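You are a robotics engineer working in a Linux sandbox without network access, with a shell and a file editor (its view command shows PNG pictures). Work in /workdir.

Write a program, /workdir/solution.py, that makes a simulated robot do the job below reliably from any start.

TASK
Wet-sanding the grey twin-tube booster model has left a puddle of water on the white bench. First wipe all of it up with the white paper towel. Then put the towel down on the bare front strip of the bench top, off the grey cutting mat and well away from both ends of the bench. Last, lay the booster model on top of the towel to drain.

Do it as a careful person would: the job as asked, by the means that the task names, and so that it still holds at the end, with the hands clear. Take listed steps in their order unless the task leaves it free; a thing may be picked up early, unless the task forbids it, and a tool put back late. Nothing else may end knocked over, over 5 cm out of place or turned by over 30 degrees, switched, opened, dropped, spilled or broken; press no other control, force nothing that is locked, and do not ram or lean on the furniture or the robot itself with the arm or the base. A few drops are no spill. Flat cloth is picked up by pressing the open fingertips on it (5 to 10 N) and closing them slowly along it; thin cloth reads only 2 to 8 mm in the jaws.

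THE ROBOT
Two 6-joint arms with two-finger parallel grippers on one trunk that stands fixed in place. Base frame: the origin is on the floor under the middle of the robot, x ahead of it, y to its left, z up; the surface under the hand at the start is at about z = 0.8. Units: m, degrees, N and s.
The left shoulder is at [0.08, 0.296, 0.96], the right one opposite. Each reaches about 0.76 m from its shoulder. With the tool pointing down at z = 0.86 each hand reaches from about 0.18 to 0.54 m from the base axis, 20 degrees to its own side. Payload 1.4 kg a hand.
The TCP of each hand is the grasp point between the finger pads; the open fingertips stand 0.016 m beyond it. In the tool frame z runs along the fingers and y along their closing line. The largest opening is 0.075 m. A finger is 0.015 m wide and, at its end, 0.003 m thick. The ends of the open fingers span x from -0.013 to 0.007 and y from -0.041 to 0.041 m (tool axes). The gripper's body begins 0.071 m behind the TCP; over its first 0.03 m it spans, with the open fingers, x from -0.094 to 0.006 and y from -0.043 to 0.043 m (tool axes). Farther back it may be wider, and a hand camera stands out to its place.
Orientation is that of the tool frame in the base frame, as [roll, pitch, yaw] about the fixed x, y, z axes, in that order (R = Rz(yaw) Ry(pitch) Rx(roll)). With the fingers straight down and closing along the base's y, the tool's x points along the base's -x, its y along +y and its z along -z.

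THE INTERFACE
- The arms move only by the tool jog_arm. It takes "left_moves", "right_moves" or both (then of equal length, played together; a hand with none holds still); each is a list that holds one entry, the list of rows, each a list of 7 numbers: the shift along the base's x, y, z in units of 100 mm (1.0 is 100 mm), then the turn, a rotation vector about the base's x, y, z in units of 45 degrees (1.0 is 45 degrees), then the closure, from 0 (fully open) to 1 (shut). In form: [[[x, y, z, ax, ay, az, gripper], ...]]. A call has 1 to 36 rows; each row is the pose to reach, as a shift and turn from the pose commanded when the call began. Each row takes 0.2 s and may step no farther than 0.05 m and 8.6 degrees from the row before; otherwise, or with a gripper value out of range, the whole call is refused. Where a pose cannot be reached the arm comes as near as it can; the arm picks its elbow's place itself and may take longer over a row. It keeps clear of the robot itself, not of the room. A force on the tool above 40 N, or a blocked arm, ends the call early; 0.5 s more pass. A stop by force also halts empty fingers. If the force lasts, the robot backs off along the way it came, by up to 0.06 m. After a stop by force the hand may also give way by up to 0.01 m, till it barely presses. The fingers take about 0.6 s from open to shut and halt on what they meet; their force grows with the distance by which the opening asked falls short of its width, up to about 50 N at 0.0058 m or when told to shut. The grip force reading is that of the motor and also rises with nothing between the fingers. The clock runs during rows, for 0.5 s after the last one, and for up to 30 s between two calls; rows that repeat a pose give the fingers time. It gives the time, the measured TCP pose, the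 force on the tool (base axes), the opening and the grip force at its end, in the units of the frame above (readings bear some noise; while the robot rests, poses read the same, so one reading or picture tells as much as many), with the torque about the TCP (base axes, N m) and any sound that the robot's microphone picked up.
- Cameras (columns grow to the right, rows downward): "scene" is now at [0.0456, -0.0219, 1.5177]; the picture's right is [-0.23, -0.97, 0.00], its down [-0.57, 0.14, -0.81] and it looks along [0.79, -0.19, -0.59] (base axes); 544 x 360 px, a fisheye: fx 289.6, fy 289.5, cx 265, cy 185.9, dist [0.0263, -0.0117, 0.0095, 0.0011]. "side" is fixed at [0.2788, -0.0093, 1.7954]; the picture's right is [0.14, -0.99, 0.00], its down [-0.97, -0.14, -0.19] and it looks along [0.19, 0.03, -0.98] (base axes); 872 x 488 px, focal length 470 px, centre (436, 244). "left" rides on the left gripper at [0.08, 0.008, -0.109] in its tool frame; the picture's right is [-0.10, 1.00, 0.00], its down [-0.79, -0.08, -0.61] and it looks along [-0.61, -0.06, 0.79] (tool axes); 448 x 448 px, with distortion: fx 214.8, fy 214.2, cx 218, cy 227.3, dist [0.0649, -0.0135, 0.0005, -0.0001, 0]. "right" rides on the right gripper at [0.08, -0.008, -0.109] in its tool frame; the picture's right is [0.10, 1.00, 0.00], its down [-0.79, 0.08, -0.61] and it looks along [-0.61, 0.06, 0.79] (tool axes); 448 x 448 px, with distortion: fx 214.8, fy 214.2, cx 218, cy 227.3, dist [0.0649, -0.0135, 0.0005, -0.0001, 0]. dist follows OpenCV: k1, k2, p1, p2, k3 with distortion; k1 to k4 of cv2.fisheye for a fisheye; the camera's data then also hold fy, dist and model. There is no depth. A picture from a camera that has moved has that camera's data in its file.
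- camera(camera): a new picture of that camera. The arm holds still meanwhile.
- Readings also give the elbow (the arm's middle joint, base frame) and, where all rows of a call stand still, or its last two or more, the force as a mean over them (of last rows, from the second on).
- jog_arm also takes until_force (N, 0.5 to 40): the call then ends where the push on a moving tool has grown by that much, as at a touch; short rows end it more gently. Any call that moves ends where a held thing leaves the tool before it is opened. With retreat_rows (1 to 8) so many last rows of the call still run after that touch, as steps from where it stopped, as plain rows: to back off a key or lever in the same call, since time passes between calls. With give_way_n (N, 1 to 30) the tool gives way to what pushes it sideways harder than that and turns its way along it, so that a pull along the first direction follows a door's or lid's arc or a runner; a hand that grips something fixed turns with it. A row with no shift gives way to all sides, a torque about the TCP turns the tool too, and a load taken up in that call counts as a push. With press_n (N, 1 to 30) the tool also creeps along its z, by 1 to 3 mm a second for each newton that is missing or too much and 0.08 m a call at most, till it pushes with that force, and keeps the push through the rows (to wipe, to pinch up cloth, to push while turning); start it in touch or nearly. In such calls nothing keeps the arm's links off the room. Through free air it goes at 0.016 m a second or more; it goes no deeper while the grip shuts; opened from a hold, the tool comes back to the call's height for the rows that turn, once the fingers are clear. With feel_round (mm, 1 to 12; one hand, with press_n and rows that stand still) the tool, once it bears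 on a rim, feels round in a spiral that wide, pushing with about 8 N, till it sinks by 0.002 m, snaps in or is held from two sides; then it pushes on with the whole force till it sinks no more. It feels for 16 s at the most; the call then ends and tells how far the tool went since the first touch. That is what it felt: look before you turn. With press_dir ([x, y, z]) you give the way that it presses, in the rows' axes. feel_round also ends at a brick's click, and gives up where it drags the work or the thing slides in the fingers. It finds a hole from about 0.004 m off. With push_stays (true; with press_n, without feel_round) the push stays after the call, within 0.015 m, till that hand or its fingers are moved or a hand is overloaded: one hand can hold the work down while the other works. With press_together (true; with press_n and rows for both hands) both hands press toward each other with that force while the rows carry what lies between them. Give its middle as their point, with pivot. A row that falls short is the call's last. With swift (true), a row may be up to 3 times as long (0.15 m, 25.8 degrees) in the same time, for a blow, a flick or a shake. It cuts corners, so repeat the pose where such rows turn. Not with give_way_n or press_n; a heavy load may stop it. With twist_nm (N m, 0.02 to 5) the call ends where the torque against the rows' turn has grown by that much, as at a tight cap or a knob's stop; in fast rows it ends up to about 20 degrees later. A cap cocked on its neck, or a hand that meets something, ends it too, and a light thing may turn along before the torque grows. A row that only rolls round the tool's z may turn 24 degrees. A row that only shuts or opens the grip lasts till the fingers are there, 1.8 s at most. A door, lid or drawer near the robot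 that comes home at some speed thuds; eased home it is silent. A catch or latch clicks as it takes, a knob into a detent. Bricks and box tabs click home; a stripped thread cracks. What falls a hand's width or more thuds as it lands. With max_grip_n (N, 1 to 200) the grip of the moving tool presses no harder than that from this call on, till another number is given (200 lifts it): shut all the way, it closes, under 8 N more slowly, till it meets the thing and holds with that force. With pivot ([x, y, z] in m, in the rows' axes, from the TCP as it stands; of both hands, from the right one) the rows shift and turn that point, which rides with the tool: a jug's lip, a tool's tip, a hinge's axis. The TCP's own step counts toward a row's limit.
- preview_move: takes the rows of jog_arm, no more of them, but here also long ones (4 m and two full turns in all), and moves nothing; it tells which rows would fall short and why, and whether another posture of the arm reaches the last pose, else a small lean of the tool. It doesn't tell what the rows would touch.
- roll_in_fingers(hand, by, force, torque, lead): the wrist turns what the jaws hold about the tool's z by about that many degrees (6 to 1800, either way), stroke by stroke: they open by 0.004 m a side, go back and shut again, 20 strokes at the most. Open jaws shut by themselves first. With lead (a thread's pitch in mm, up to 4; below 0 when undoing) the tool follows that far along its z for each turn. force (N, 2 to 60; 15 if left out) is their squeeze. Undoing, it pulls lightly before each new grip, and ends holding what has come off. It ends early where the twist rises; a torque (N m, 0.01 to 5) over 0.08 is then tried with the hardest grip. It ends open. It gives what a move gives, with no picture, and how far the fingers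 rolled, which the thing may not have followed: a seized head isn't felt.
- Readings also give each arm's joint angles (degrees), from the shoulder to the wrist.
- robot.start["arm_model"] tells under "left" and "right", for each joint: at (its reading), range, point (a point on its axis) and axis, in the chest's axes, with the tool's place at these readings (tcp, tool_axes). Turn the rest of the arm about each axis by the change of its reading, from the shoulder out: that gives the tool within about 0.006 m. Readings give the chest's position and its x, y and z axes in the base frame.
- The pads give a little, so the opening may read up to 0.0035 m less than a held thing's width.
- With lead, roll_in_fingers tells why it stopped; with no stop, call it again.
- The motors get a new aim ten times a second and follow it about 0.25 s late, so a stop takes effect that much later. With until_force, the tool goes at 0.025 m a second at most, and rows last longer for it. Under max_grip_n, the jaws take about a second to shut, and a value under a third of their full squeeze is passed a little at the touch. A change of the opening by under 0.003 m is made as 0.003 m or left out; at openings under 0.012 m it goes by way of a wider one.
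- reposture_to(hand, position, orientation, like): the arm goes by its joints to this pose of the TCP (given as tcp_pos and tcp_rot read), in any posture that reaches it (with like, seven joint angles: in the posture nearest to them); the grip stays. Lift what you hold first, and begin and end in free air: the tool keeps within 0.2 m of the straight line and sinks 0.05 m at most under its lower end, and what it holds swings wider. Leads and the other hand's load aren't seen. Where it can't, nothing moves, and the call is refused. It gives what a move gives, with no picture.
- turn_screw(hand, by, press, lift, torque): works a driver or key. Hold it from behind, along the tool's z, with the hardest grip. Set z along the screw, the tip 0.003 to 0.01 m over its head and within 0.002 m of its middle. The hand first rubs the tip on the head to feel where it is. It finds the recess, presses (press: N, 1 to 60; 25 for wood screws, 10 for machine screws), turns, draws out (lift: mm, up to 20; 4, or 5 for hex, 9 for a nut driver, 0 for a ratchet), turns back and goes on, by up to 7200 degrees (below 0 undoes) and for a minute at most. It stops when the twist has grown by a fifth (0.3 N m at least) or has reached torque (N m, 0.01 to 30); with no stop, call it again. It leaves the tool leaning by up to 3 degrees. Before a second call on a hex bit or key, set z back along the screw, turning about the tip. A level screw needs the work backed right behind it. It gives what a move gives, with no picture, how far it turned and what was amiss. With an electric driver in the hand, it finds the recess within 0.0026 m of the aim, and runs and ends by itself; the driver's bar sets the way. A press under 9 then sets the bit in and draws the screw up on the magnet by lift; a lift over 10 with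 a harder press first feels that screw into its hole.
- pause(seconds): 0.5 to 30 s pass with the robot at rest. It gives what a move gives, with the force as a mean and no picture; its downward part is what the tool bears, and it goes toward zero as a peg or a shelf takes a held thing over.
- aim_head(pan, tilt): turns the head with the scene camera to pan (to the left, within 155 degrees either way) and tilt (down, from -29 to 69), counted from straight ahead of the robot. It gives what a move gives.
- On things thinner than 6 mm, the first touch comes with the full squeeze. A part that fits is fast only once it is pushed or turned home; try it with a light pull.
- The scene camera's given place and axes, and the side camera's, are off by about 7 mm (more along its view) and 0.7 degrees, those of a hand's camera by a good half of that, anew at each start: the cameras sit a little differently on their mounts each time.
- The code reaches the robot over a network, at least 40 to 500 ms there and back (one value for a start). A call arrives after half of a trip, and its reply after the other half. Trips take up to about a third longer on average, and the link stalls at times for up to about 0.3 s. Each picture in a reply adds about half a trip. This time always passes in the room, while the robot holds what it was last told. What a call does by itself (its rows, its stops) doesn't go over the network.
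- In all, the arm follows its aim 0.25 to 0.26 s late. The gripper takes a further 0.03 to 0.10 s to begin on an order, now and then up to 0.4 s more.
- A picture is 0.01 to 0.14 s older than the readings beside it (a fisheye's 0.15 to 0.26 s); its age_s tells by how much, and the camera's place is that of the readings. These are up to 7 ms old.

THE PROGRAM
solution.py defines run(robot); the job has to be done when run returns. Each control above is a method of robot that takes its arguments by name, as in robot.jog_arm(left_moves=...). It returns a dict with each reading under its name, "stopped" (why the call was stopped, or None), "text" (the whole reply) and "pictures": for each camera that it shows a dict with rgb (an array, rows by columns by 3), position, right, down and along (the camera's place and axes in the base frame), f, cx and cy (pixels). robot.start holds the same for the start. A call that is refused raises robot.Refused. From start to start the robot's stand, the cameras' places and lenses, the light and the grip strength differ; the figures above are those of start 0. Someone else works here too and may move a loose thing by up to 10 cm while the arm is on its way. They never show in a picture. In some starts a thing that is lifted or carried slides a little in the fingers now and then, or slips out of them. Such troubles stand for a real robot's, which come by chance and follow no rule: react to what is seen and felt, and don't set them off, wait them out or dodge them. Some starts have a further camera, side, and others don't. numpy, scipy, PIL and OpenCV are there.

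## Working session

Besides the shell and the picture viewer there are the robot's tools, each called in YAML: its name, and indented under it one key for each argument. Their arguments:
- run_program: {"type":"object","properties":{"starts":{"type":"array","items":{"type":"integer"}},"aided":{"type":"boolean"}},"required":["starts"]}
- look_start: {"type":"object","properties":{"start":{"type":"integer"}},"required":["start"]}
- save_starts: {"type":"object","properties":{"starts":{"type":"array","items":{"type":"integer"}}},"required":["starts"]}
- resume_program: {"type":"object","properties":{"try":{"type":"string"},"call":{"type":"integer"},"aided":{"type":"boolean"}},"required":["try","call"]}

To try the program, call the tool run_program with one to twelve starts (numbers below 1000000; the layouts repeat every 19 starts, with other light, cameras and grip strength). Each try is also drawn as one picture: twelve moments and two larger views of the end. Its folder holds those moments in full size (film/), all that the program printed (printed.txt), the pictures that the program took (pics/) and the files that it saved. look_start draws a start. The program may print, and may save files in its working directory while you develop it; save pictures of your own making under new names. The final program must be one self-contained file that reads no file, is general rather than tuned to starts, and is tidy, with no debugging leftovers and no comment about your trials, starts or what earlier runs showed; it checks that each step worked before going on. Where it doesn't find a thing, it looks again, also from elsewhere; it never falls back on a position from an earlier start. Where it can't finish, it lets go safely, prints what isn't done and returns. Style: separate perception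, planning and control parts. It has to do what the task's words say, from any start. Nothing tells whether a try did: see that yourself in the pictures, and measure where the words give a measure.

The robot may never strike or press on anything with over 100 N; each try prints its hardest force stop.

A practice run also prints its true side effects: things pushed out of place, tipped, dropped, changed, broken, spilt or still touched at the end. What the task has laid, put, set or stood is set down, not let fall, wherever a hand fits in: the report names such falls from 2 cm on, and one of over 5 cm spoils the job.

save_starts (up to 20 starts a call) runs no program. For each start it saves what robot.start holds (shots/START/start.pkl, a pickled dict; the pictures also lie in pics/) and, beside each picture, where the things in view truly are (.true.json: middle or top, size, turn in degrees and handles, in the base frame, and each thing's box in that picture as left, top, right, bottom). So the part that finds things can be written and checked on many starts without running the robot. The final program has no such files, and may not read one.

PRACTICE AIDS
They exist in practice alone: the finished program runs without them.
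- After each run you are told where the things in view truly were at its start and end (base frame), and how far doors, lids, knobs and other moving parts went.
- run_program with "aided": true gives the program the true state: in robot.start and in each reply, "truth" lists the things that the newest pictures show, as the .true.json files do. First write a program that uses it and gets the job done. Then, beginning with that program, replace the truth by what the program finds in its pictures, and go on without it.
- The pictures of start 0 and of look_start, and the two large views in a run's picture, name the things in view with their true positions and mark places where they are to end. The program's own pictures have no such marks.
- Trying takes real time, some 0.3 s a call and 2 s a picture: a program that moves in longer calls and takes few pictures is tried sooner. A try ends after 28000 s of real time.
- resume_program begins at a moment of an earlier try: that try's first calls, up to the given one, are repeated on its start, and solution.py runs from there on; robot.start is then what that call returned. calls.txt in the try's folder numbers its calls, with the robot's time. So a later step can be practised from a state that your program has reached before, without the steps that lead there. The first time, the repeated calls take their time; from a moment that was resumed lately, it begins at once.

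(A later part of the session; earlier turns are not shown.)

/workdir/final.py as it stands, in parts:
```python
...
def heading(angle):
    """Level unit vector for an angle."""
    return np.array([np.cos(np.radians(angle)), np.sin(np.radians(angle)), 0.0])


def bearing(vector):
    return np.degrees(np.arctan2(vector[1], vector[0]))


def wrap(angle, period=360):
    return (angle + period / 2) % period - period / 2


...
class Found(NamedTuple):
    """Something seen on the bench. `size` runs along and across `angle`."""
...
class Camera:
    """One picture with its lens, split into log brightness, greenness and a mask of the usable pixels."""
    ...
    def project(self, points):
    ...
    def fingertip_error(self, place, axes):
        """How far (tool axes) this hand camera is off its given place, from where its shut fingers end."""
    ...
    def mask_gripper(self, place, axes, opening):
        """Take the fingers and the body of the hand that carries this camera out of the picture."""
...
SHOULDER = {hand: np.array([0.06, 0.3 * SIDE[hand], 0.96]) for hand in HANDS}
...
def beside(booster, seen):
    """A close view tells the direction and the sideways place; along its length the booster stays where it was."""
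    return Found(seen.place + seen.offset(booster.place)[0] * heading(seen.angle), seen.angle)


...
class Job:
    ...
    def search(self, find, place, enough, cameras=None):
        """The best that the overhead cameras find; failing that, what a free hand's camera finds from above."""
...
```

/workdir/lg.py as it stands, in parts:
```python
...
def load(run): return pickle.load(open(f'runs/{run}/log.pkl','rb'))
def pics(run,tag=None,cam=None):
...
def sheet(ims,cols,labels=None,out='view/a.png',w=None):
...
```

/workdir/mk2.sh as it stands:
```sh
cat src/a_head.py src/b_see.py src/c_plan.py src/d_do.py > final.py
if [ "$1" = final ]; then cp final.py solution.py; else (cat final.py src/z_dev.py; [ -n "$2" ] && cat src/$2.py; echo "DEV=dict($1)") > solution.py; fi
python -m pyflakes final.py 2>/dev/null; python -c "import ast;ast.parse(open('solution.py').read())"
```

```bash
cd /workdir && cat src/z_dev.py src/x_boo.py src/x_fault.py lg.py ed.py insp.py tr.py mkf.py; ls runs | tail -20; cat runs/046_start107/printed.txt | tail -60
```

```text
import pickle as _pk, time as _tm
np.set_printoptions(precision=3, suppress=True, linewidth=200)
class _Log:
    def __init__(s, r):
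        s._r = r; s.start = r.start; s.Refused = r.Refused
        if DEV.get('noside'): s.start = dict(r.start); s.start['pictures'] = {k: v for k, v in r.start['pictures'].items() if k != 'side'}
        s.log = [('start', {}, r.start)]; s.tag = ''; s.notes = []; s.clock = 0
    def __getattr__(s, n):
        f = getattr(s._r, n)
        def g(**k):
            r = f(**k); s.log.append((s.tag, n, r)); s.clock = r.get('clock', s.clock) if isinstance(r, dict) else s.clock
            if n == 'jog_arm' and (r['stopped'] or 'out of reach' in r['text']): s.note('CUT', r['stopped'], [x for x in r['text'].split('\n') if 'out of reach' in x])
            return r
        return g
    def note(s, *a): s.notes.append(' '.join(map(str, (len(s.log) - 1, s.clock, s.tag, *a))))
def _fmt(x):
    if isinstance(x, Found): return '(%.3f,%.3f) a%.0f s%.3g %s' % (*x.place[:2], x.angle, x.score, np.round(x.size, 3))
    if isinstance(x, Strip): return str(np.round(x, 3))
    if isinstance(x, tuple): return '...'
    return str(x)
_run = run
def run(robot):
    r = _Log(robot); t0 = _tm.time(); G = globals()
    def spy(name):
        f = G[name]
        def g(c, *a, **k):
            x = f(c, *a, **k); r.note(name, {544: 'scene', 872: 'side'}.get(c.bright.shape[1], 'hand'), _fmt(x)); return x
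        G[name] = g
    for n in 'find_flat_towel find_corner find_booster find_strip find_water find_laid_towel find_drops find_moved_towel'.split(): spy(n)
    counts = {}
    def trace(C, name):
        f = getattr(C, name)
        def g(self, *a, **k):
            old = r.tag; r.tag = name; counts[name] = counts.get(name, 0) + 1
            if 'pre_' + name in G: G['pre_' + name](self, r, counts[name], *a)
            x = f(self, *a, **k)
            r.note('->', a[0] if a and isinstance(a[0], str) else '', _fmt(x))
            if 'post_' + name in G: G['post_' + name](self, r, counts[name], *a)
            r.tag = old; return x
        setattr(C, name, g)
    for n in 'get_ready take_first_corner take_second_corner pinch find_puddle wipe put_towel_down move_booster grasp set_down release'.split(): trace(Job, n)
    trace(Arms, 'pinch_up'); trace(Arms, 'level_fingers')
    try: _run(r)
    finally:
        _pk.dump(r.log, open('log.pkl', 'wb')); open('notes.txt', 'w').write('\n'.join(r.notes) + '\n')
        print({k: v for k, v in counts.items() if v != {'pinch': 2, 'pinch_up': 2, 'level_fingers': 2}.get(k, 1)}, 'cuts', sum('CUT' in n for n in r.notes), 'real', round(_tm.time() - t0))
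def post_get_ready(j, r, n): r.note('mounts', {h: (v * 1000).round() for h, v in j.sight.mounts.items()})
def post_put_towel_down(j, r, n):
    r.note('shifts', {h: (v * 1000).round() for h, v in j.sight.shifts.items()}, 'towel', _fmt(j.towel))
    if DEV.get('inspect'):
        r.tag = 'inspect'; j.arms.move({'left': [(np.array([0.39, j.water.place[1], 0.95]), tool_axes(-20, 10))]}, 0.2); r.camera(camera='left'); j.arms.park('left')

def _run(robot):
    j=Job(robot); j.sight.shifts={k:np.array(v)/1000 for k,v in DEV['shifts'].items()}
    for h in HANDS: j.sight.align_hand(h)
    cams=j.sight.overhead(); j.strip=first_strip(cams); j.survey=j.sight.pictures
    j.towel=strongest(find_laid_towel(c,j.strip,0.08) for c in cams); robot.note('towel',_fmt(j.towel))
    if 'only' in DEV:
        old=carries; n=[0]
        def some(*a):
            n[0]+=1
            for g,t,by in old(*a):
                if n[0]>1 or eval(DEV['only']): yield g,t,by
        globals()['carries']=some
    j.move_booster()

_FAULT = [None]
_run0 = _run
def _run(robot):
    key = tuple(robot.start['left_tcp_pos'])
    _FAULT[0] = DEV['faults'].get(key); print('fault', _FAULT[0]); f = _FAULT[0] or ''
    G = globals(); n = dict(sheet=0, boo=0, flat=0, tow=0)
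    def lose(arms, hand):
        robot.note('FAULT', hand); arms.fingers([hand], [0.02] * 4)
        p, a = arms.aim[hand]; arms.move({hand: [(p + 0.04 * UP + [0, 0.03 * SIDE[hand], 0], a)]}, 0.1); arms.fingers([hand], [0] * 4)
    move = Sheet.move
    def m(self, points, speed):
        move(self, points, speed); n['sheet'] += 1
        if f.startswith('sheet') and n['sheet'] == int(f.split()[1]):
            for h in f.split()[2:]: lose(self.arms, h)
            raise Slipped
    Sheet.move = m
    if f.startswith('tow'):
        tp = G['tow_path']; amove = Arms.move
        def am(self, ways, speed, *a, **k):
            if speed == 0.09 and not n['tow']:
                n['tow'] = 1; amove(self, {'right': ways['right'][:int(f.split()[1])]}, speed); lose(self, 'right'); return False
            return amove(self, ways, speed, *a, **k)
        Arms.move = am
    if f.startswith('fake'):
        dx, dy, bx, by = map(float, f.split()[1:])
        ft = Job.find_towel; cc = Job.choose_carry; search = Job.search
        def s(self, find, place, enough, cameras=None):
            x = search(self, find, place, enough, cameras)
            k, d = {CLEAR_TOWEL: ('flat', (dx, dy, 0)), CLEAR_BOOSTER: ('boo', (bx, by, 0))}.get(enough, (None, None))
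            if x and k and not n[k]: n[k] = 1; x = x._replace(place=x.place + d); robot.note('FAULT', k, d)
            return x
        Job.search = s
    _run0(robot)
import pickle,numpy as np
from PIL import Image, ImageDraw
def load(run): return pickle.load(open(f'runs/{run}/log.pkl','rb'))
def pics(run,tag=None,cam=None):
    out=[]
    last=None
    for t,n,r in load(run):
        if isinstance(r,dict) and 'left_tcp_pos' in r: last=r
        if n=='camera' and (tag is None or t==tag or (tag.endswith('*') and t.startswith(tag[:-1]))):
            for c,p in r['pictures'].items():
                if cam is None or c==cam: out.append((t,c,p,last))
    return out
def sheet(ims,cols,labels=None,out='view/a.png',w=None):
    ims=[Image.fromarray(np.ascontiguousarray(i)).convert('RGB') for i in ims]
    if w: ims=[i.resize((w,i.height*w//i.width),Image.BICUBIC) for i in ims]
    W=max(i.width for i in ims); H=max(i.height for i in ims)
    S=Image.new('RGB',(W*cols,H*((len(ims)+cols-1)//cols)))
    for k,i in enumerate(ims):
        if labels: ImageDraw.Draw(i).text((3,3),str(labels[k]),fill=(255,0,0))
        S.paste(i,(W*(k%cols),H*(k//cols)))
    S.save(out)
def truth(r,n):
    for t in r.get('truth',[]):
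        if t['name']==n: return t
def sub(path,a,b):
    s=open(path).read(); assert s.count(a)==1,(path,a[:60],s.count(a)); open(path,'w').write(s.replace(a,b))
def between(path,a,b,new):
    s=open(path).read(); i=s.index(a); j=s.index(b,i); open(path,'w').write(s[:i]+new+s[j:])
A,B,C,D,Z='src/a_head.py','src/b_see.py','src/c_plan.py','src/d_do.py','src/z_dev.py'
"""insp.py run... : for each run, the left hand's close-up after the towel is down (raw, enhanced), and the last overhead picture"""
from lg import *
from camlib import Cam
from vw import enh
import sys,cv2,re
ims=[];lab=[]
for run in sys.argv[1:]:
    notes=open(f'runs/{run}/notes.txt').read()
    m=re.search(r'find_puddle find_water \w+ \(([-\d.]+),([-\d.]+)\)',notes); y=float(m.group(2)) if m else 0.13
    box=(0.2,0.52,y-0.24,y+0.18,0.001)
    P=pics(run,'inspect','left'); S=pics(run,None,'side') or pics(run,None,'scene')
    if P:
        t=Cam(P[-1][2]).top(*box); a,b=enh(t); ims+=[t,a]
    else: ims+=[np.zeros((320,420,3),np.uint8)]*2
    ims+=[Cam(S[-1][2]).top(*box)]; lab+=[run,'','end']
sheet(ims,3 if len(sys.argv)<4 else 6,lab,w=420 if len(sys.argv)<4 else 300)
from lg import *
import sys
L=load(sys.argv[1]); h=sys.argv[4] if len(sys.argv)>4 else 'left'
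for i in range(int(sys.argv[2]),min(len(L),int(sys.argv[3]))):
    t,n,r=L[i]
    if n in('jog_arm','pause'): print(i,t,r['clock'],r[h+'_tcp_pos'],r[h+'_tcp_rot'],r[h+'_ft_force'],r[h+'_opening'],r[h+'_grip_force'],[x for x in r['text'].split('\n') if 'sound' in x or 'heard' in x or 'thud' in x] or '')
import pickle,sys,subprocess
F=eval(sys.argv[1]); keyed={tuple(pickle.load(open(f'shots/{s}/start.pkl','rb'))['left_tcp_pos']):v for s,v in F.items()}
subprocess.run(['sh','mk2.sh',f"inspect=1,{sys.argv[2] if len(sys.argv)>2 else ''}faults={keyed}",'x_fault']); print(list(F))
042_start42
043_start106
043_start126
043_start144
043_start149
043_start20
043_start7
044_start100
044_start101
044_start102
044_start103
044_start104
044_start105
045_start100
045_start101
045_start102
045_start103
045_start105
045_start107
046_start107
{'grasp': 6, 'release': 6} cuts 0 real 185
Traceback (most recent call last):
  File "solution.py", line 1069, in run
    try: _run(r)
         ~~~~^^^
  File "solution.py", line 1091, in _run
    j.move_booster()
    ~~~~~~~~~~~~~~^^
  File "solution.py", line 1062, in g
    x = f(self, *a, **k)
  File "solution.py", line 934, in move_booster
    raise Unfinished("the booster did not end up on the towel")
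<run_path>.Unfinished: the booster did not end up on the towel
```

```bash
cd /workdir && cat runs/046_start107/notes.txt; python - <<'E'
from lg import *
P=pics('046_start107','grasp')
print(len(P))
sheet([p[2]['rgb'] for p in P[:12]],4,[str(i) for i in range(12)],w=400)
E
```

```text
4 0  find_strip scene [ 0.193  0.496 -0.822  0.837]
4 0  find_laid_towel scene (0.323,0.121) a80 s0.0103 [0.211 0.058]
4 0  find_laid_towel side (0.323,0.131) a82 s0.012 [0.219 0.066]
4 0  towel (0.323,0.131) a82 s0.012 [0.219 0.066]
6 0 move_booster find_booster scene (0.600,0.164) a52 s0.892 [0.222 0.074]
6 0 move_booster find_booster side (0.595,0.168) a54 s0.934 [0.222 0.074]
6 0 move_booster find_moved_towel scene None
6 0 move_booster find_moved_towel side None
10 153.2 grasp find_booster hand (0.574,0.127) a61 s0.983 [0.222 0.074]
13 155.1 grasp find_booster hand (0.602,0.189) a62 s0.992 [0.222 0.074]
16 158.2 grasp find_booster hand (0.596,0.144) a65 s0.949 [0.222 0.074]
16 158.2 grasp miss -0.0147 0.0065
21 164.0 grasp find_booster hand (0.607,0.130) a54 s0.976 [0.222 0.074]
21 164.0 grasp miss -0.0066 0.0118
23 169.7 grasp ->  None
26 176.0 release ->  None
28 176.0 move_booster find_booster scene (0.633,0.149) a48 s0.89 [0.222 0.074]
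28 176.0 move_booster find_booster side (0.623,0.150) a46 s0.96 [0.222 0.074]
28 176.0 move_booster find_moved_towel scene None
28 176.0 move_booster find_moved_towel side None
34 180.4 grasp find_booster hand (0.614,0.177) a53 s0.979 [0.222 0.074]
37 182.1 grasp find_booster hand (0.581,0.168) a51 s0.958 [0.222 0.074]
40 185.5 grasp find_booster hand (0.563,0.152) a54 s0.991 [0.222 0.074]
40 185.5 grasp miss 0.0102 0.0065
45 191.3 grasp find_booster hand (0.560,0.155) a53 s0.997 [0.222 0.074]
45 191.3 grasp miss 0.0022 0.0012
47 196.9 grasp ->  None
50 202.6 release ->  None
52 202.6 move_booster find_booster scene (0.633,0.149) a48 s0.89 [0.222 0.074]
52 202.6 move_booster find_booster side (0.624,0.151) a45 s0.959 [0.222 0.074]
52 202.6 move_booster find_moved_towel scene None
52 202.6 move_booster find_moved_towel side None
58 206.8 grasp find_booster hand (0.610,0.178) a53 s0.977 [0.222 0.074]
61 208.5 grasp find_booster hand (0.578,0.151) a50 s0.95 [0.222 0.074]
64 211.5 grasp find_booster hand (0.564,0.154) a55 s0.996 [0.222 0.074]
64 211.5 grasp miss 0.0128 -0.0023
69 217.4 grasp find_booster hand (0.561,0.155) a53 s0.997 [0.222 0.074]
69 217.4 grasp miss 0.0013 0.0012
71 223.3 grasp ->  None
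74 229.0 release ->  None
76 229.0 move_booster find_booster scene (0.633,0.149) a48 s0.892 [0.222 0.074]
76 229.0 move_booster find_booster side (0.624,0.151) a46 s0.961 [0.222 0.074]
76 229.0 move_booster find_moved_towel scene None
76 229.0 move_booster find_moved_towel side None
82 233.1 grasp find_booster hand (0.611,0.176) a53 s0.977 [0.222 0.074]
85 234.9 grasp find_booster hand (0.583,0.168) a50 s0.956 [0.222 0.074]
88 238.0 grasp find_booster hand (0.563,0.154) a54 s0.996 [0.222 0.074]
88 238.0 grasp miss 0.0078 0.0017
93 244.0 grasp find_booster hand (0.562,0.155) a53 s0.997 [0.222 0.074]
93 244.0 grasp miss -0.0003 0.0019
95 249.5 grasp ->  None
98 255.2 release ->  None
100 255.2 move_booster find_booster scene (0.633,0.149) a48 s0.895 [0.222 0.074]
100 255.2 move_booster find_booster side (0.624,0.151) a46 s0.964 [0.222 0.074]
100 255.2 move_booster find_moved_towel scene None
100 255.2 move_booster find_moved_towel side None
106 259.4 grasp find_booster hand (0.617,0.174) a53 s0.98 [0.222 0.074]
109 261.2 grasp find_booster hand (0.618,0.143) a58 s0.982 [0.222 0.074]
112 265.0 grasp find_booster hand (0.649,0.168) a47 s0.994 [0.222 0.074]
112 265.0 grasp miss 0.0073 0.0047
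117 270.9 grasp find_booster hand (0.604,0.128) a57 s0.99 [0.222 0.074]
117 270.9 grasp miss 0.0152 -0.0022
122 277.1 grasp find_booster hand (0.591,0.140) a52 s0.996 [0.222 0.074]
122 277.1 grasp miss 0.0168 -0.0045
124 280.2 grasp ->  None
127 286.1 release ->  None
129 286.1 move_booster find_booster scene (0.603,0.158) a48 s0.94 [0.222 0.074]
129 286.1 move_booster find_booster side (0.601,0.159) a47 s0.974 [0.222 0.074]
129 286.1 move_booster find_moved_towel scene None
129 286.1 move_booster find_moved_towel side None
135 290.1 grasp find_booster hand (0.575,0.118) a55 s0.98 [0.222 0.074]
138 292.0 grasp find_booster hand (0.581,0.136) a60 s0.99 [0.222 0.074]
141 295.3 grasp find_booster hand (0.596,0.132) a59 s0.955 [0.222 0.074]
141 295.3 grasp miss -0.017 0.0073
146 301.1 grasp find_booster hand (0.606,0.120) a54 s0.984 [0.222 0.074]
146 301.1 grasp miss -0.0022 0.0112
148 306.8 grasp ->  None
151 312.7 release ->  None
153 312.7 move_booster find_booster scene (0.611,0.124) a41 s0.923 [0.222 0.074]
153 312.7 move_booster find_booster side (0.618,0.130) a43 s0.958 [0.222 0.074]
153 312.7 move_booster find_moved_towel scene None
153 312.7 move_booster find_moved_towel side None
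25
```

View /workdir/view/a.png

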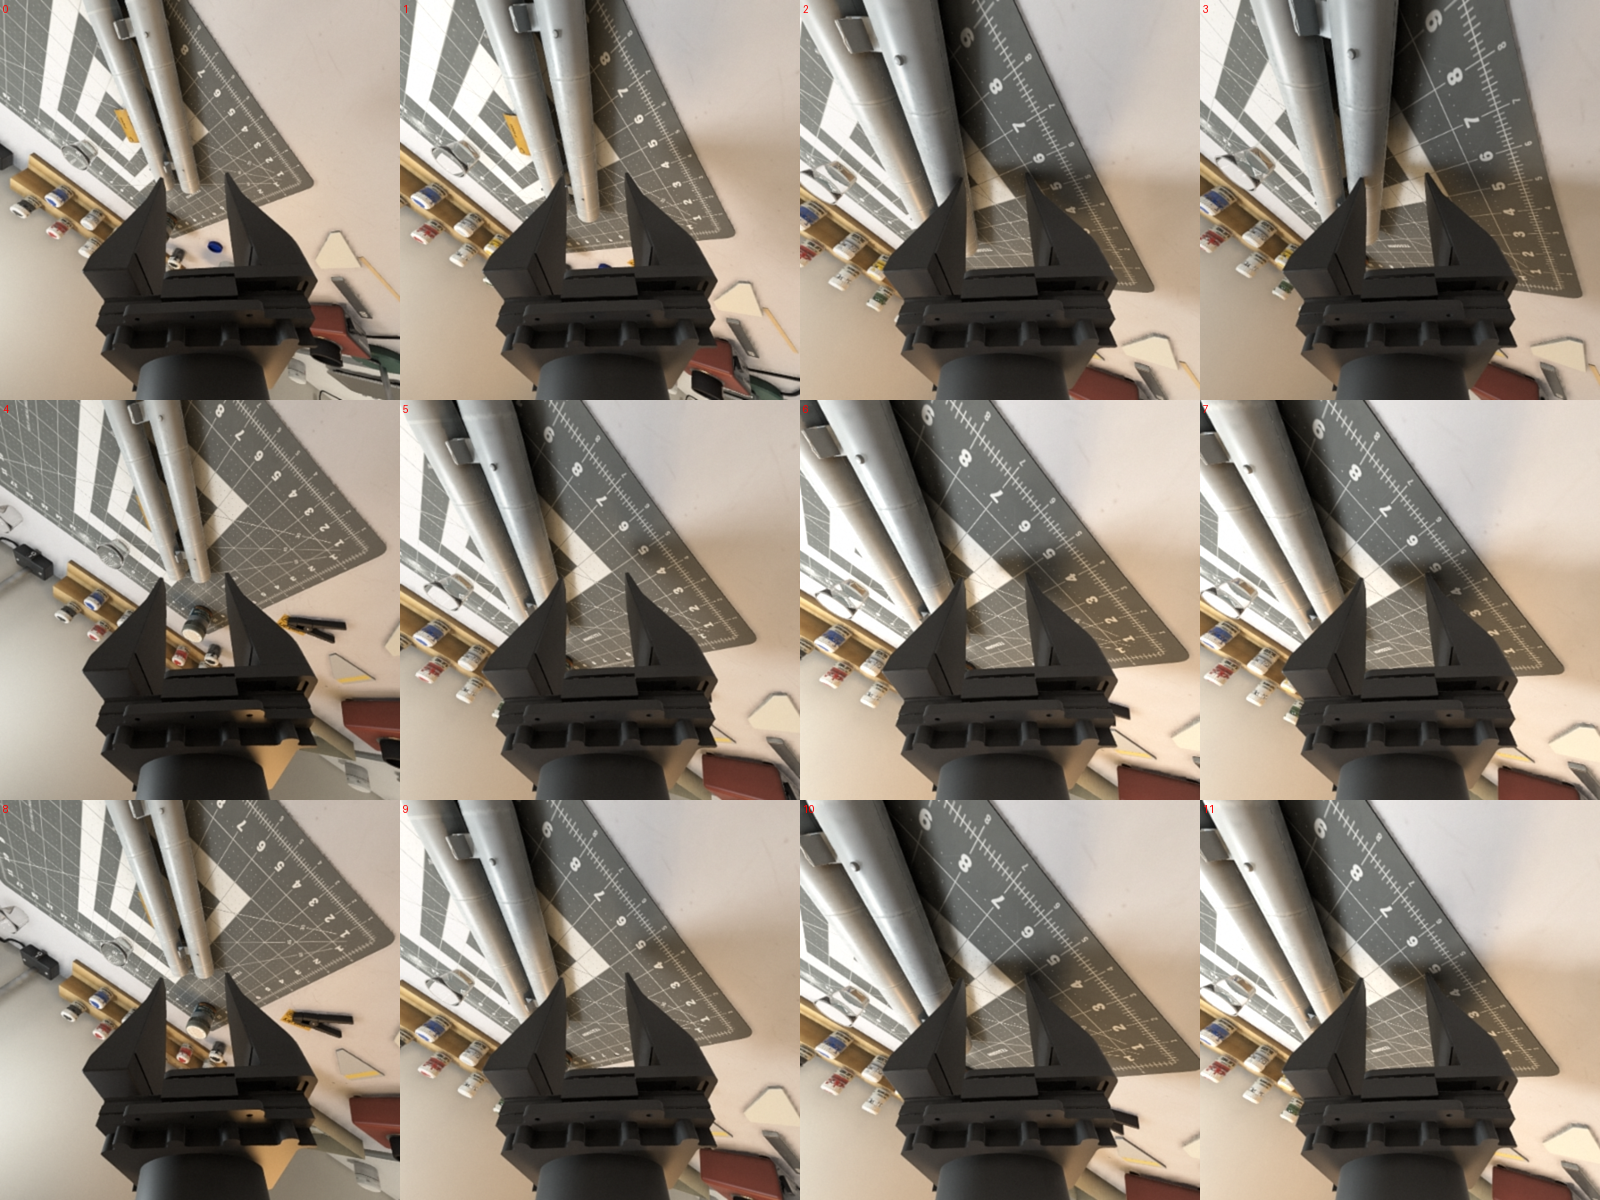

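```bash
cd /workdir && sh mk2.sh final && cat > ov.py <<'E'
"""ov.py run [a b]: hand pictures of the grasp with the found booster drawn in"""
from lg import *
import final as F, re, sys, cv2
from scipy.spatial.transform import Rotation as R
def grasp_views(run):
    L=load(run); notes=open(f'runs/{run}/notes.txt').read().split('\n'); out=[]; last=None; mount=np.zeros(3)
    found={int(n.split()[0]):tuple(map(float,re.search(r'\(([-\d.]+),([-\d.]+)\) a([-\d]+) s([-\d.e]+)',n).groups())) for n in notes if 'find_booster' in n}
    first=True; over=None
    for i,e in enumerate(L):
        t,n,r=e
        if i==0: r=e[2]
        if isinstance(r,dict) and 'left_tcp_pos' in r and n!='preview_move' and n!='camera': last=r
        if n=='camera' and 'left' in r['pictures']:
            pose=np.array(last['left_tcp_pos']),R.from_euler('xyz',last['left_tcp_rot'],degrees=True).as_matrix()
            if first: mount=F.Camera(r['pictures']['left']).fingertip_error(*pose); first=False
            if t=='grasp' and i in found:
                c=F.Camera(r['pictures']['left'],pose[1]@mount); c.mask_gripper(*pose,last['left_opening'])
                out.append(dict(i=i,cam=c,rgb=r['pictures']['left']['rgb'],pose=pose,found=found[i],over=over,state=last))
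        if n=='camera' and t=='move_booster' and i in found: over=found[i]
    return out
def draw(v,f=None,col=(255,0,0),im=None):
    x,y,a,s=f or v['found']; im=np.ascontiguousarray(v['rgb']).copy() if im is None else im
    for k in (-1,1):
        p=np.array([x,y,F.TUBE_Z])+k*0.022*F.heading(a+90)+np.linspace(-.111,.111,12)[:,None]*F.heading(a)
        cv2.polylines(im,[v['cam'].project(p).astype(np.int32)],False,col,1)
    return im
if __name__=='__main__':
    V=grasp_views(sys.argv[1])[int(sys.argv[2]):int(sys.argv[3])]
    sheet([draw(v,v['over'],(0,0,255),draw(v)) for v in V],4,[f"{v['i']} {v['found']}" for v in V],w=400)
    for v in V: print(v['i'],v['pose'][0],v['state']['left_tcp_rot'],v['state']['left_joint angles'])
E
python ov.py 046_start107 0 8
```

```text
10 [0.5365 0.2126 0.9394] [-160.2, -0.4, -126.5] [2.2, 38.8, 0.0, 64.9, 60.0, 78.7, 57.4]
13 [0.5582 0.1924 0.8785] [-159.3, 0.0, -119.3] [4.9, 42.6, 0.0, 72.7, 45.7, 81.6, 67.0]
16 [0.5658 0.1832 0.8243] [-158.9, -0.3, -118.6] [5.9, 47.9, 0.0, 76.3, 36.3, 81.7, 68.8]
21 [0.59   0.1723 0.8321] [-157.4, 0.3, -115.4] [7.1, 51.2, 0.0, 68.9, 38.4, 83.3, 72.9]
34 [0.5709 0.2025 0.935 ] [-161.0, -0.6, -134.2] [3.1, 56.9, 0.0, 33.2, 75.7, 77.2, 50.6]
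37 [0.5622 0.1946 0.8602] [-161.2, -1.4, -127.4] [4.1, 49.8, 0.0, 63.6, 51.4, 78.6, 58.5]
40 [0.5698 0.1972 0.8328] [-159.8, 0.2, -129.2] [3.8, 52.0, 0.0, 66.2, 45.0, 78.6, 56.2]
45 [0.5594 0.1982 0.8251] [-159.6, -0.3, -126.5] [3.7, 49.1, 0.0, 73.5, 40.1, 78.9, 59.0]
```

View /workdir/view/a.png

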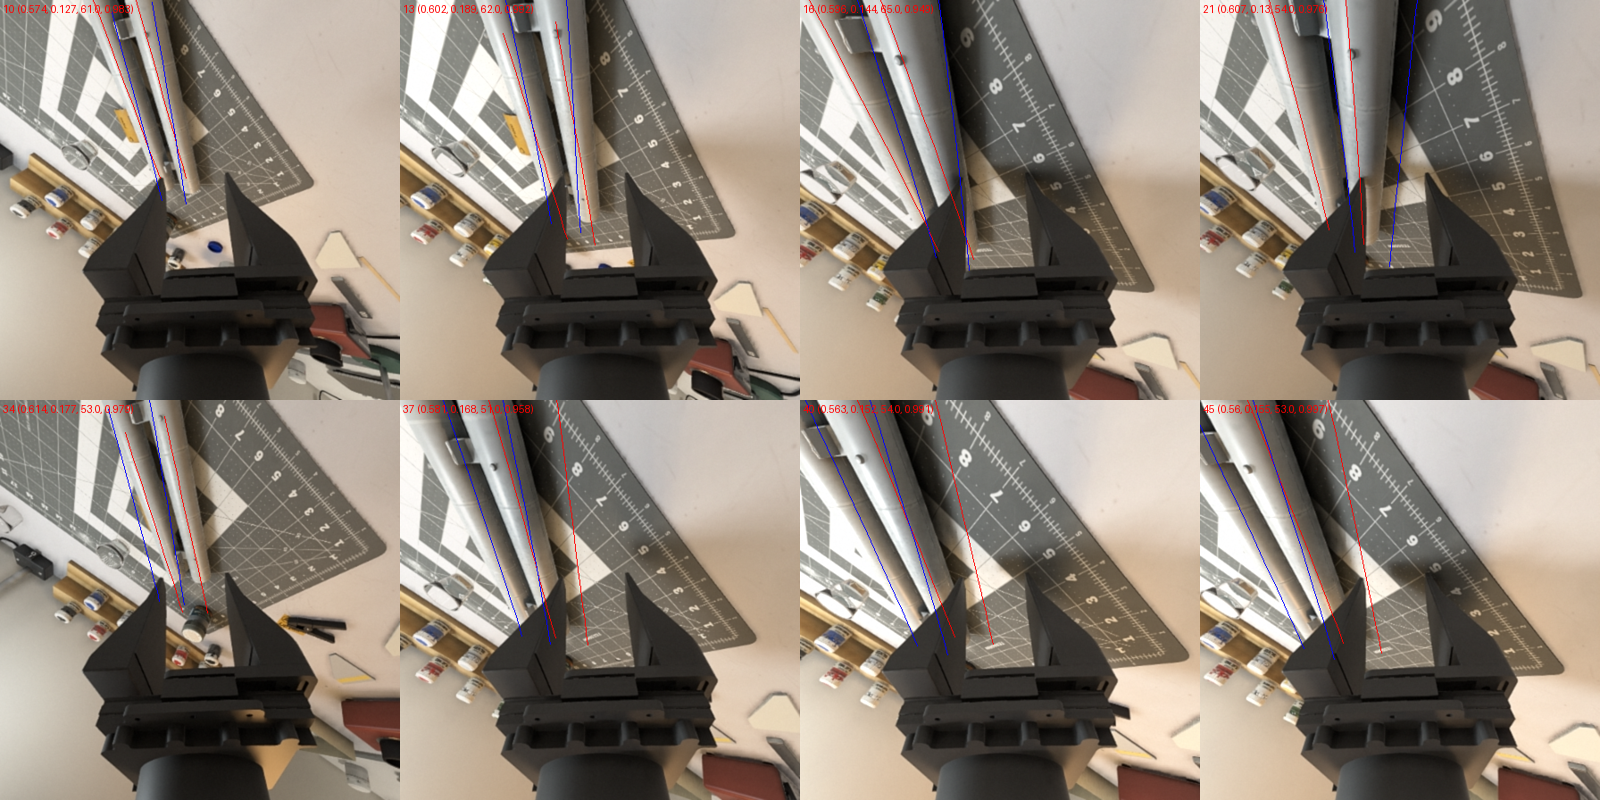

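```bash
cd /workdir && cat > st.py <<'E'
import glob,os,pickle
from ov import *
allv=[]
for d in sorted(glob.glob('runs/0[34]*')):
    run=os.path.basename(d)
    if not os.path.exists(d+'/notes.txt') or 'grasp find_booster' not in open(d+'/notes.txt').read(): continue
    try: V=grasp_views(run)
    except Exception as e: print(run,e); continue
    notes=open(d+'/notes.txt').read().split('\n')
    res={int(n.split()[0]):('None' not in n) for n in notes if 'grasp ->' in n}
    groups={}
    for v in V:
        end=min([k for k in res if k>=v['i']],default=None); groups.setdefault(end,[]).append(v); v['run']=run; v['ok']=res.get(end)
    for end,G in groups.items():
        o=G[0]['over']; O=F.Found(np.array([o[0],o[1],F.TUBE_Z]),o[2]); s=''
        outward=F.bearing(O.place-F.SHOULDER['left']); across=outward+F.wrap(O.angle+90-outward,180)
        ax=G[0]['pose'][1]; way=np.sign(ax[:,1]@F.heading(across)); lean=np.degrees(np.arccos(-ax[2,2]))
        for k,v in enumerate(G):
            f=v['found']; b=F.beside(O,F.Found(np.array([f[0],f[1],F.TUBE_Z]),f[2])); v['k']=k
            s+=' %+3.0f/%+3.0f°/%.2f'%(1000*(b.place-O.place)@F.heading(across),F.wrap(f[2]-o[2],180),f[3])
        print(run,'(%.2f,%.2f) a%3.0f'%o[:3],'y%+d lean%2.0f'%(way,lean),res.get(end),s)
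    allv+=V
pickle.dump(allv,open('/tmp/gv.pkl','wb'))
E
python st.py
```

```text
036_start34 (0.60,0.06) a 54 y+1 lean20 True   +1/ +2°/0.99  +1/ -1°/0.92
037_start35 (0.61,0.08) a 53 y+1 lean21 False  +12/ -1°/0.99  +6/ -2°/0.99
037_start35 (0.65,0.05) a 55 y+1 lean29 True  +13/ -6°/0.99  +3/ -7°/0.99
037_start36 (0.61,0.11) a 55 y+1 lean20 True   -1/ +2°/0.98  +2/ +0°/0.92
037_start37 (0.61,0.11) a 56 y+1 lean20 True   -2/ +0°/0.99  -2/ -2°/0.97
037_start38 (0.60,0.13) a 54 y+1 lean20 True   +9/ +0°/0.99  +7/ +1°/0.96
037_start39 (0.61,0.04) a 52 y+1 lean20 True   +1/ +1°/0.99  +1/ -1°/0.99
037_start40 (0.60,0.10) a 55 y+1 lean20 True  +13/ +1°/0.99  +9/ -1°/0.93
037_start40 (0.58,0.11) a 48 y+1 lean20 True  +14/ +2°/0.99 +12/ +1°/0.95
039_start35 (0.61,0.08) a 54 y+1 lean21 False  +14/ -3°/0.99  +8/ -3°/0.99 +11/ -6°/0.74
039_start35 (0.61,0.07) a 51 y+1 lean21 False  +11/ -1°/0.99  +2/ -3°/0.99  -0/ -5°/0.75
039_start35 (0.61,0.07) a 51 y+1 lean21 False  +11/ -1°/0.99  +3/ -3°/0.99  +3/ -5°/0.74
039_start35 (0.61,0.07) a 51 y+1 lean21 False  +13/ -1°/0.99  +3/ -4°/0.99  -2/ -7°/0.75
039_start35 (0.61,0.07) a 50 y+1 lean21 False  +12/ -1°/0.99  +4/ -3°/0.99  +5/ -5°/0.74
039_start35 (0.61,0.07) a 50 y+1 lean21 False  +12/ -2°/0.99  +2/ -5°/0.99  -2/ -8°/0.74
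039_start41 (0.60,0.15) a 55 y+1 lean20 False  +10/ +3°/0.99  +7/ +1°/0.99  +5/ -2°/0.70
039_start41 (0.60,0.15) a 55 y+1 lean20 False  +10/ +3°/0.99  +6/ +0°/0.99  +1/ -3°/0.70
039_start41 (0.59,0.15) a 54 y+1 lean20 False   +9/ +3°/0.99  +7/ +2°/0.99  +4/ -1°/0.70
039_start41 (0.59,0.15) a 55 y+1 lean20 False   +9/ +2°/0.99  +6/ +0°/0.99  +5/ -2°/0.70
039_start41 (0.59,0.15) a 55 y+1 lean20 False  +10/ +2°/0.99  +7/ +1°/0.99  +4/ -2°/0.69
039_start41 (0.59,0.15) a 53 y+1 lean20 False  +11/ +5°/0.99  +9/ +4°/0.99  +5/ +1°/0.69
039_start42 (0.61,0.05) a 54 y+1 lean20 False   +4/ -7°/0.97  +7/ -4°/0.99 +11/ -3°/0.69
039_start42 (0.62,0.05) a 52 y+1 lean20 False   -0/ -6°/0.98  +2/ -3°/0.99  +4/ -4°/0.69
039_start42 (0.62,0.05) a 51 y+1 lean20 False   -1/ -5°/0.98  +2/ -3°/0.99  +8/ +0°/0.69
039_start42 (0.62,0.05) a 51 y+1 lean20 False   +0/ -5°/0.98  +1/ -5°/0.98  +0/ -8°/0.68
039_start42 (0.62,0.05) a 51 y+1 lean21 False   -1/ -5°/0.98  +2/ -4°/0.98  +6/ -4°/0.72
039_start42 (0.62,0.05) a 51 y+1 lean20 False   +1/ -5°/0.99  +3/ -5°/0.98  +7/ -4°/0.70
039_start43 (0.61,0.09) a 54 y+1 lean20 False   +4/ -2°/0.99  +3/ -3°/0.99  +3/ -4°/0.72
039_start43 (0.61,0.09) a 54 y+1 lean20 False   +3/ -2°/0.99  +1/ -4°/0.99  -1/ -6°/0.72
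039_start43 (0.61,0.09) a 54 y+1 lean20 False   +3/ -2°/0.99  +1/ -4°/0.99  -0/ -6°/0.72
039_start43 (0.60,0.09) a 55 y+1 lean20 False   +4/ -2°/0.99  +3/ -4°/0.99  -1/ -7°/0.72
039_start43 (0.60,0.09) a 55 y+1 lean20 False   +6/ -2°/0.99  +3/ -4°/0.99  +1/ -6°/0.73
039_start43 (0.60,0.09) a 55 y+1 lean21 False   +3/ -3°/0.99  +2/ -3°/0.99  +2/ -5°/0.73
040_start42 (0.60,0.06) a 55 y+1 lean20 True  +12/-10°/0.98 +13/ -8°/0.99 +19/ -6°/0.98
040_start42 (0.32,0.03) a-81 y+1 lean20 True  +14/ -7°/0.96 +15/ -5°/0.96 +17/ -4°/0.98
041_start35 (0.61,0.08) a 53 y+1 lean21 True  +12/ -2°/0.99  +6/ -2°/0.99  +5/ -9°/0.98
041_start44 (0.60,0.14) a 55 y+1 lean20 True   +8/ +2°/0.99  +9/ +1°/0.99  +7/ -3°/0.99
041_start45 (0.61,0.03) a 54 y+1 lean21 True   +4/ +2°/0.99  +2/ +1°/0.99  +4/ -1°/0.99
041_start45 (0.31,0.01) a 85 y+1 lean20 True   +7/ +1°/0.95  +7/ +3°/0.96 +10/ +3°/0.97
041_start45 (0.47,0.29) a 30 y-1 lean20 True  -16/ +1°/0.90 -15/ +1°/0.95 -14/ +0°/0.99
041_start46 (0.60,0.09) a 54 y+1 lean20 True   +5/ +3°/0.99  +7/ +3°/0.99  +9/ +1°/0.99
041_start46 (0.52,0.09) a 59 y+1 lean20 True   +3/ +3°/0.99  +1/ +1°/0.99  -1/ -1°/0.99
042_start42 (0.61,0.05) a 54 y+1 lean20 True   +4/ -8°/0.97  +5/ -5°/0.99 +11/ -3°/0.98
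043_start106 (0.63,0.11) a 57 y+1 lean21 True   -7/ -1°/0.97  -4/ -1°/0.98  +1/ -2°/0.98
043_start126 (0.61,0.14) a 55 y+1 lean20 True  -24/ +4°/0.99 -23/ +5°/0.98 -28/ +2°/0.98
043_start144 (0.61,0.10) a 56 y+1 lean20 True   -4/ -3°/0.99  -4/ -4°/0.99  +1/ -2°/0.99
043_start149 (0.61,0.08) a 57 y+1 lean21 True   +8/ -5°/0.99  +2/ -5°/0.99  +4/ -7°/0.99
043_start20 (0.61,0.05) a 56 y+1 lean20 True   -3/ -4°/0.99  -4/ -5°/0.99  -1/ -4°/0.99
043_start7 (0.61,0.05) a 57 y+1 lean21 True   +4/ -2°/0.99  +2/ -4°/0.99  +6/ -3°/0.99
044_start101 (0.61,0.13) a 53 y+1 lean20 True   -6/ +3°/0.99  -5/ +3°/0.99 -10/ +0°/0.99
044_start102 (0.60,0.03) a 54 y+1 lean20 True   +9/ +1°/0.99  +5/ +0°/0.99  +7/ -3°/0.99
044_start104 (0.60,0.15) a 55 y+1 lean20 True   +6/ -3°/0.99  +7/ -3°/0.99  +5/ +4°/0.99
044_start104 (0.31,0.20) a-82 y+1 lean20 True   -7/ -2°/0.97  -4/ -1°/0.96  +1/ +1°/0.97
044_start105 (0.60,0.05) a 56 y+1 lean20 False  -49/ -1°/0.83 -43/ +1°/0.77 -38/ +4°/0.74
044_start105 (0.60,0.05) a 55 y+1 lean20 True   +3/ +1°/0.99  +4/ +0°/0.99  +4/ -1°/0.99
045_start100 (0.60,0.09) a 55 y+1 lean21 True   +5/ -3°/0.99  +5/ -5°/0.99  +3/ -6°/0.99
045_start105 (0.60,0.05) a 56 y+1 lean20 True   +1/ +0°/0.99  -0/ -2°/0.99  +2/ -2°/0.99
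045_start105 (0.52,0.04) a 68 y+1 lean20 True   -2/ -1°/1.00  +0/ -1°/0.99  +0/ -2°/0.99
045_start107 (0.60,0.17) a 54 y-1 lean20 True  +19/ +7°/0.99 +14/+10°/0.99 +13/+11°/1.00
046_start107 (0.59,0.17) a 54 y-1 lean20 False   +1/ +7°/0.98  -4/ +8°/0.99 +11/+11°/0.95 +32/ +0°/0.98
046_start107 (0.62,0.15) a 46 y-1 lean19 False  -23/ +7°/0.98 -44/ +5°/0.96 -49/ +8°/0.99 -53/ +7°/1.00
046_start107 (0.62,0.15) a 45 y-1 lean20 False  -27/ +8°/0.98 -35/ +5°/0.95 -50/+10°/1.00 -52/ +8°/1.00
046_start107 (0.62,0.15) a 46 y-1 lean19 False  -25/ +7°/0.98 -42/ +4°/0.96 -51/ +8°/1.00 -52/ +7°/1.00
046_start107 (0.62,0.15) a 46 y-1 lean20 False  -19/ +7°/0.98  -1/+12°/0.98  +7/ +1°/0.99  -4/+11°/0.99 -19/ +6°/1.00
046_start107 (0.60,0.16) a 47 y-1 lean20 False   +2/ +8°/0.98  -6/+13°/0.99  +9/+12°/0.95 +27/ +7°/0.98
```

```bash
cd /workdir && python - <<'E'
from ov import *
for run in ('046_start107','045_start107','040_start42','042_start42'):
    L=load(run); last=None
    for i,(t,n,r) in enumerate(L):
        if isinstance(r,dict) and 'left_tcp_pos' in r and n not in('camera','preview_move'): last=r
        if n=='camera' and 'left' in r['pictures']:
            pose=np.array(last['left_tcp_pos']),R.from_euler('xyz',last['left_tcp_rot'],degrees=True).as_matrix()
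            print(run,'opening',last['left_opening'],'mount mm',(F.Camera(r['pictures']['left']).fingertip_error(*pose)*1000).round(1)); break
E
```

```text
046_start107 opening 0.0298 mount mm [-3.8 16.6 -1.6]
045_start107 opening 0.0 mount mm [-3.2 -0.1 -2.5]
040_start42 opening 0.0 mount mm [ 5.8 -1.   4.4]
042_start42 opening 0.0 mount mm [ 5.8 -1.   4.4]
```

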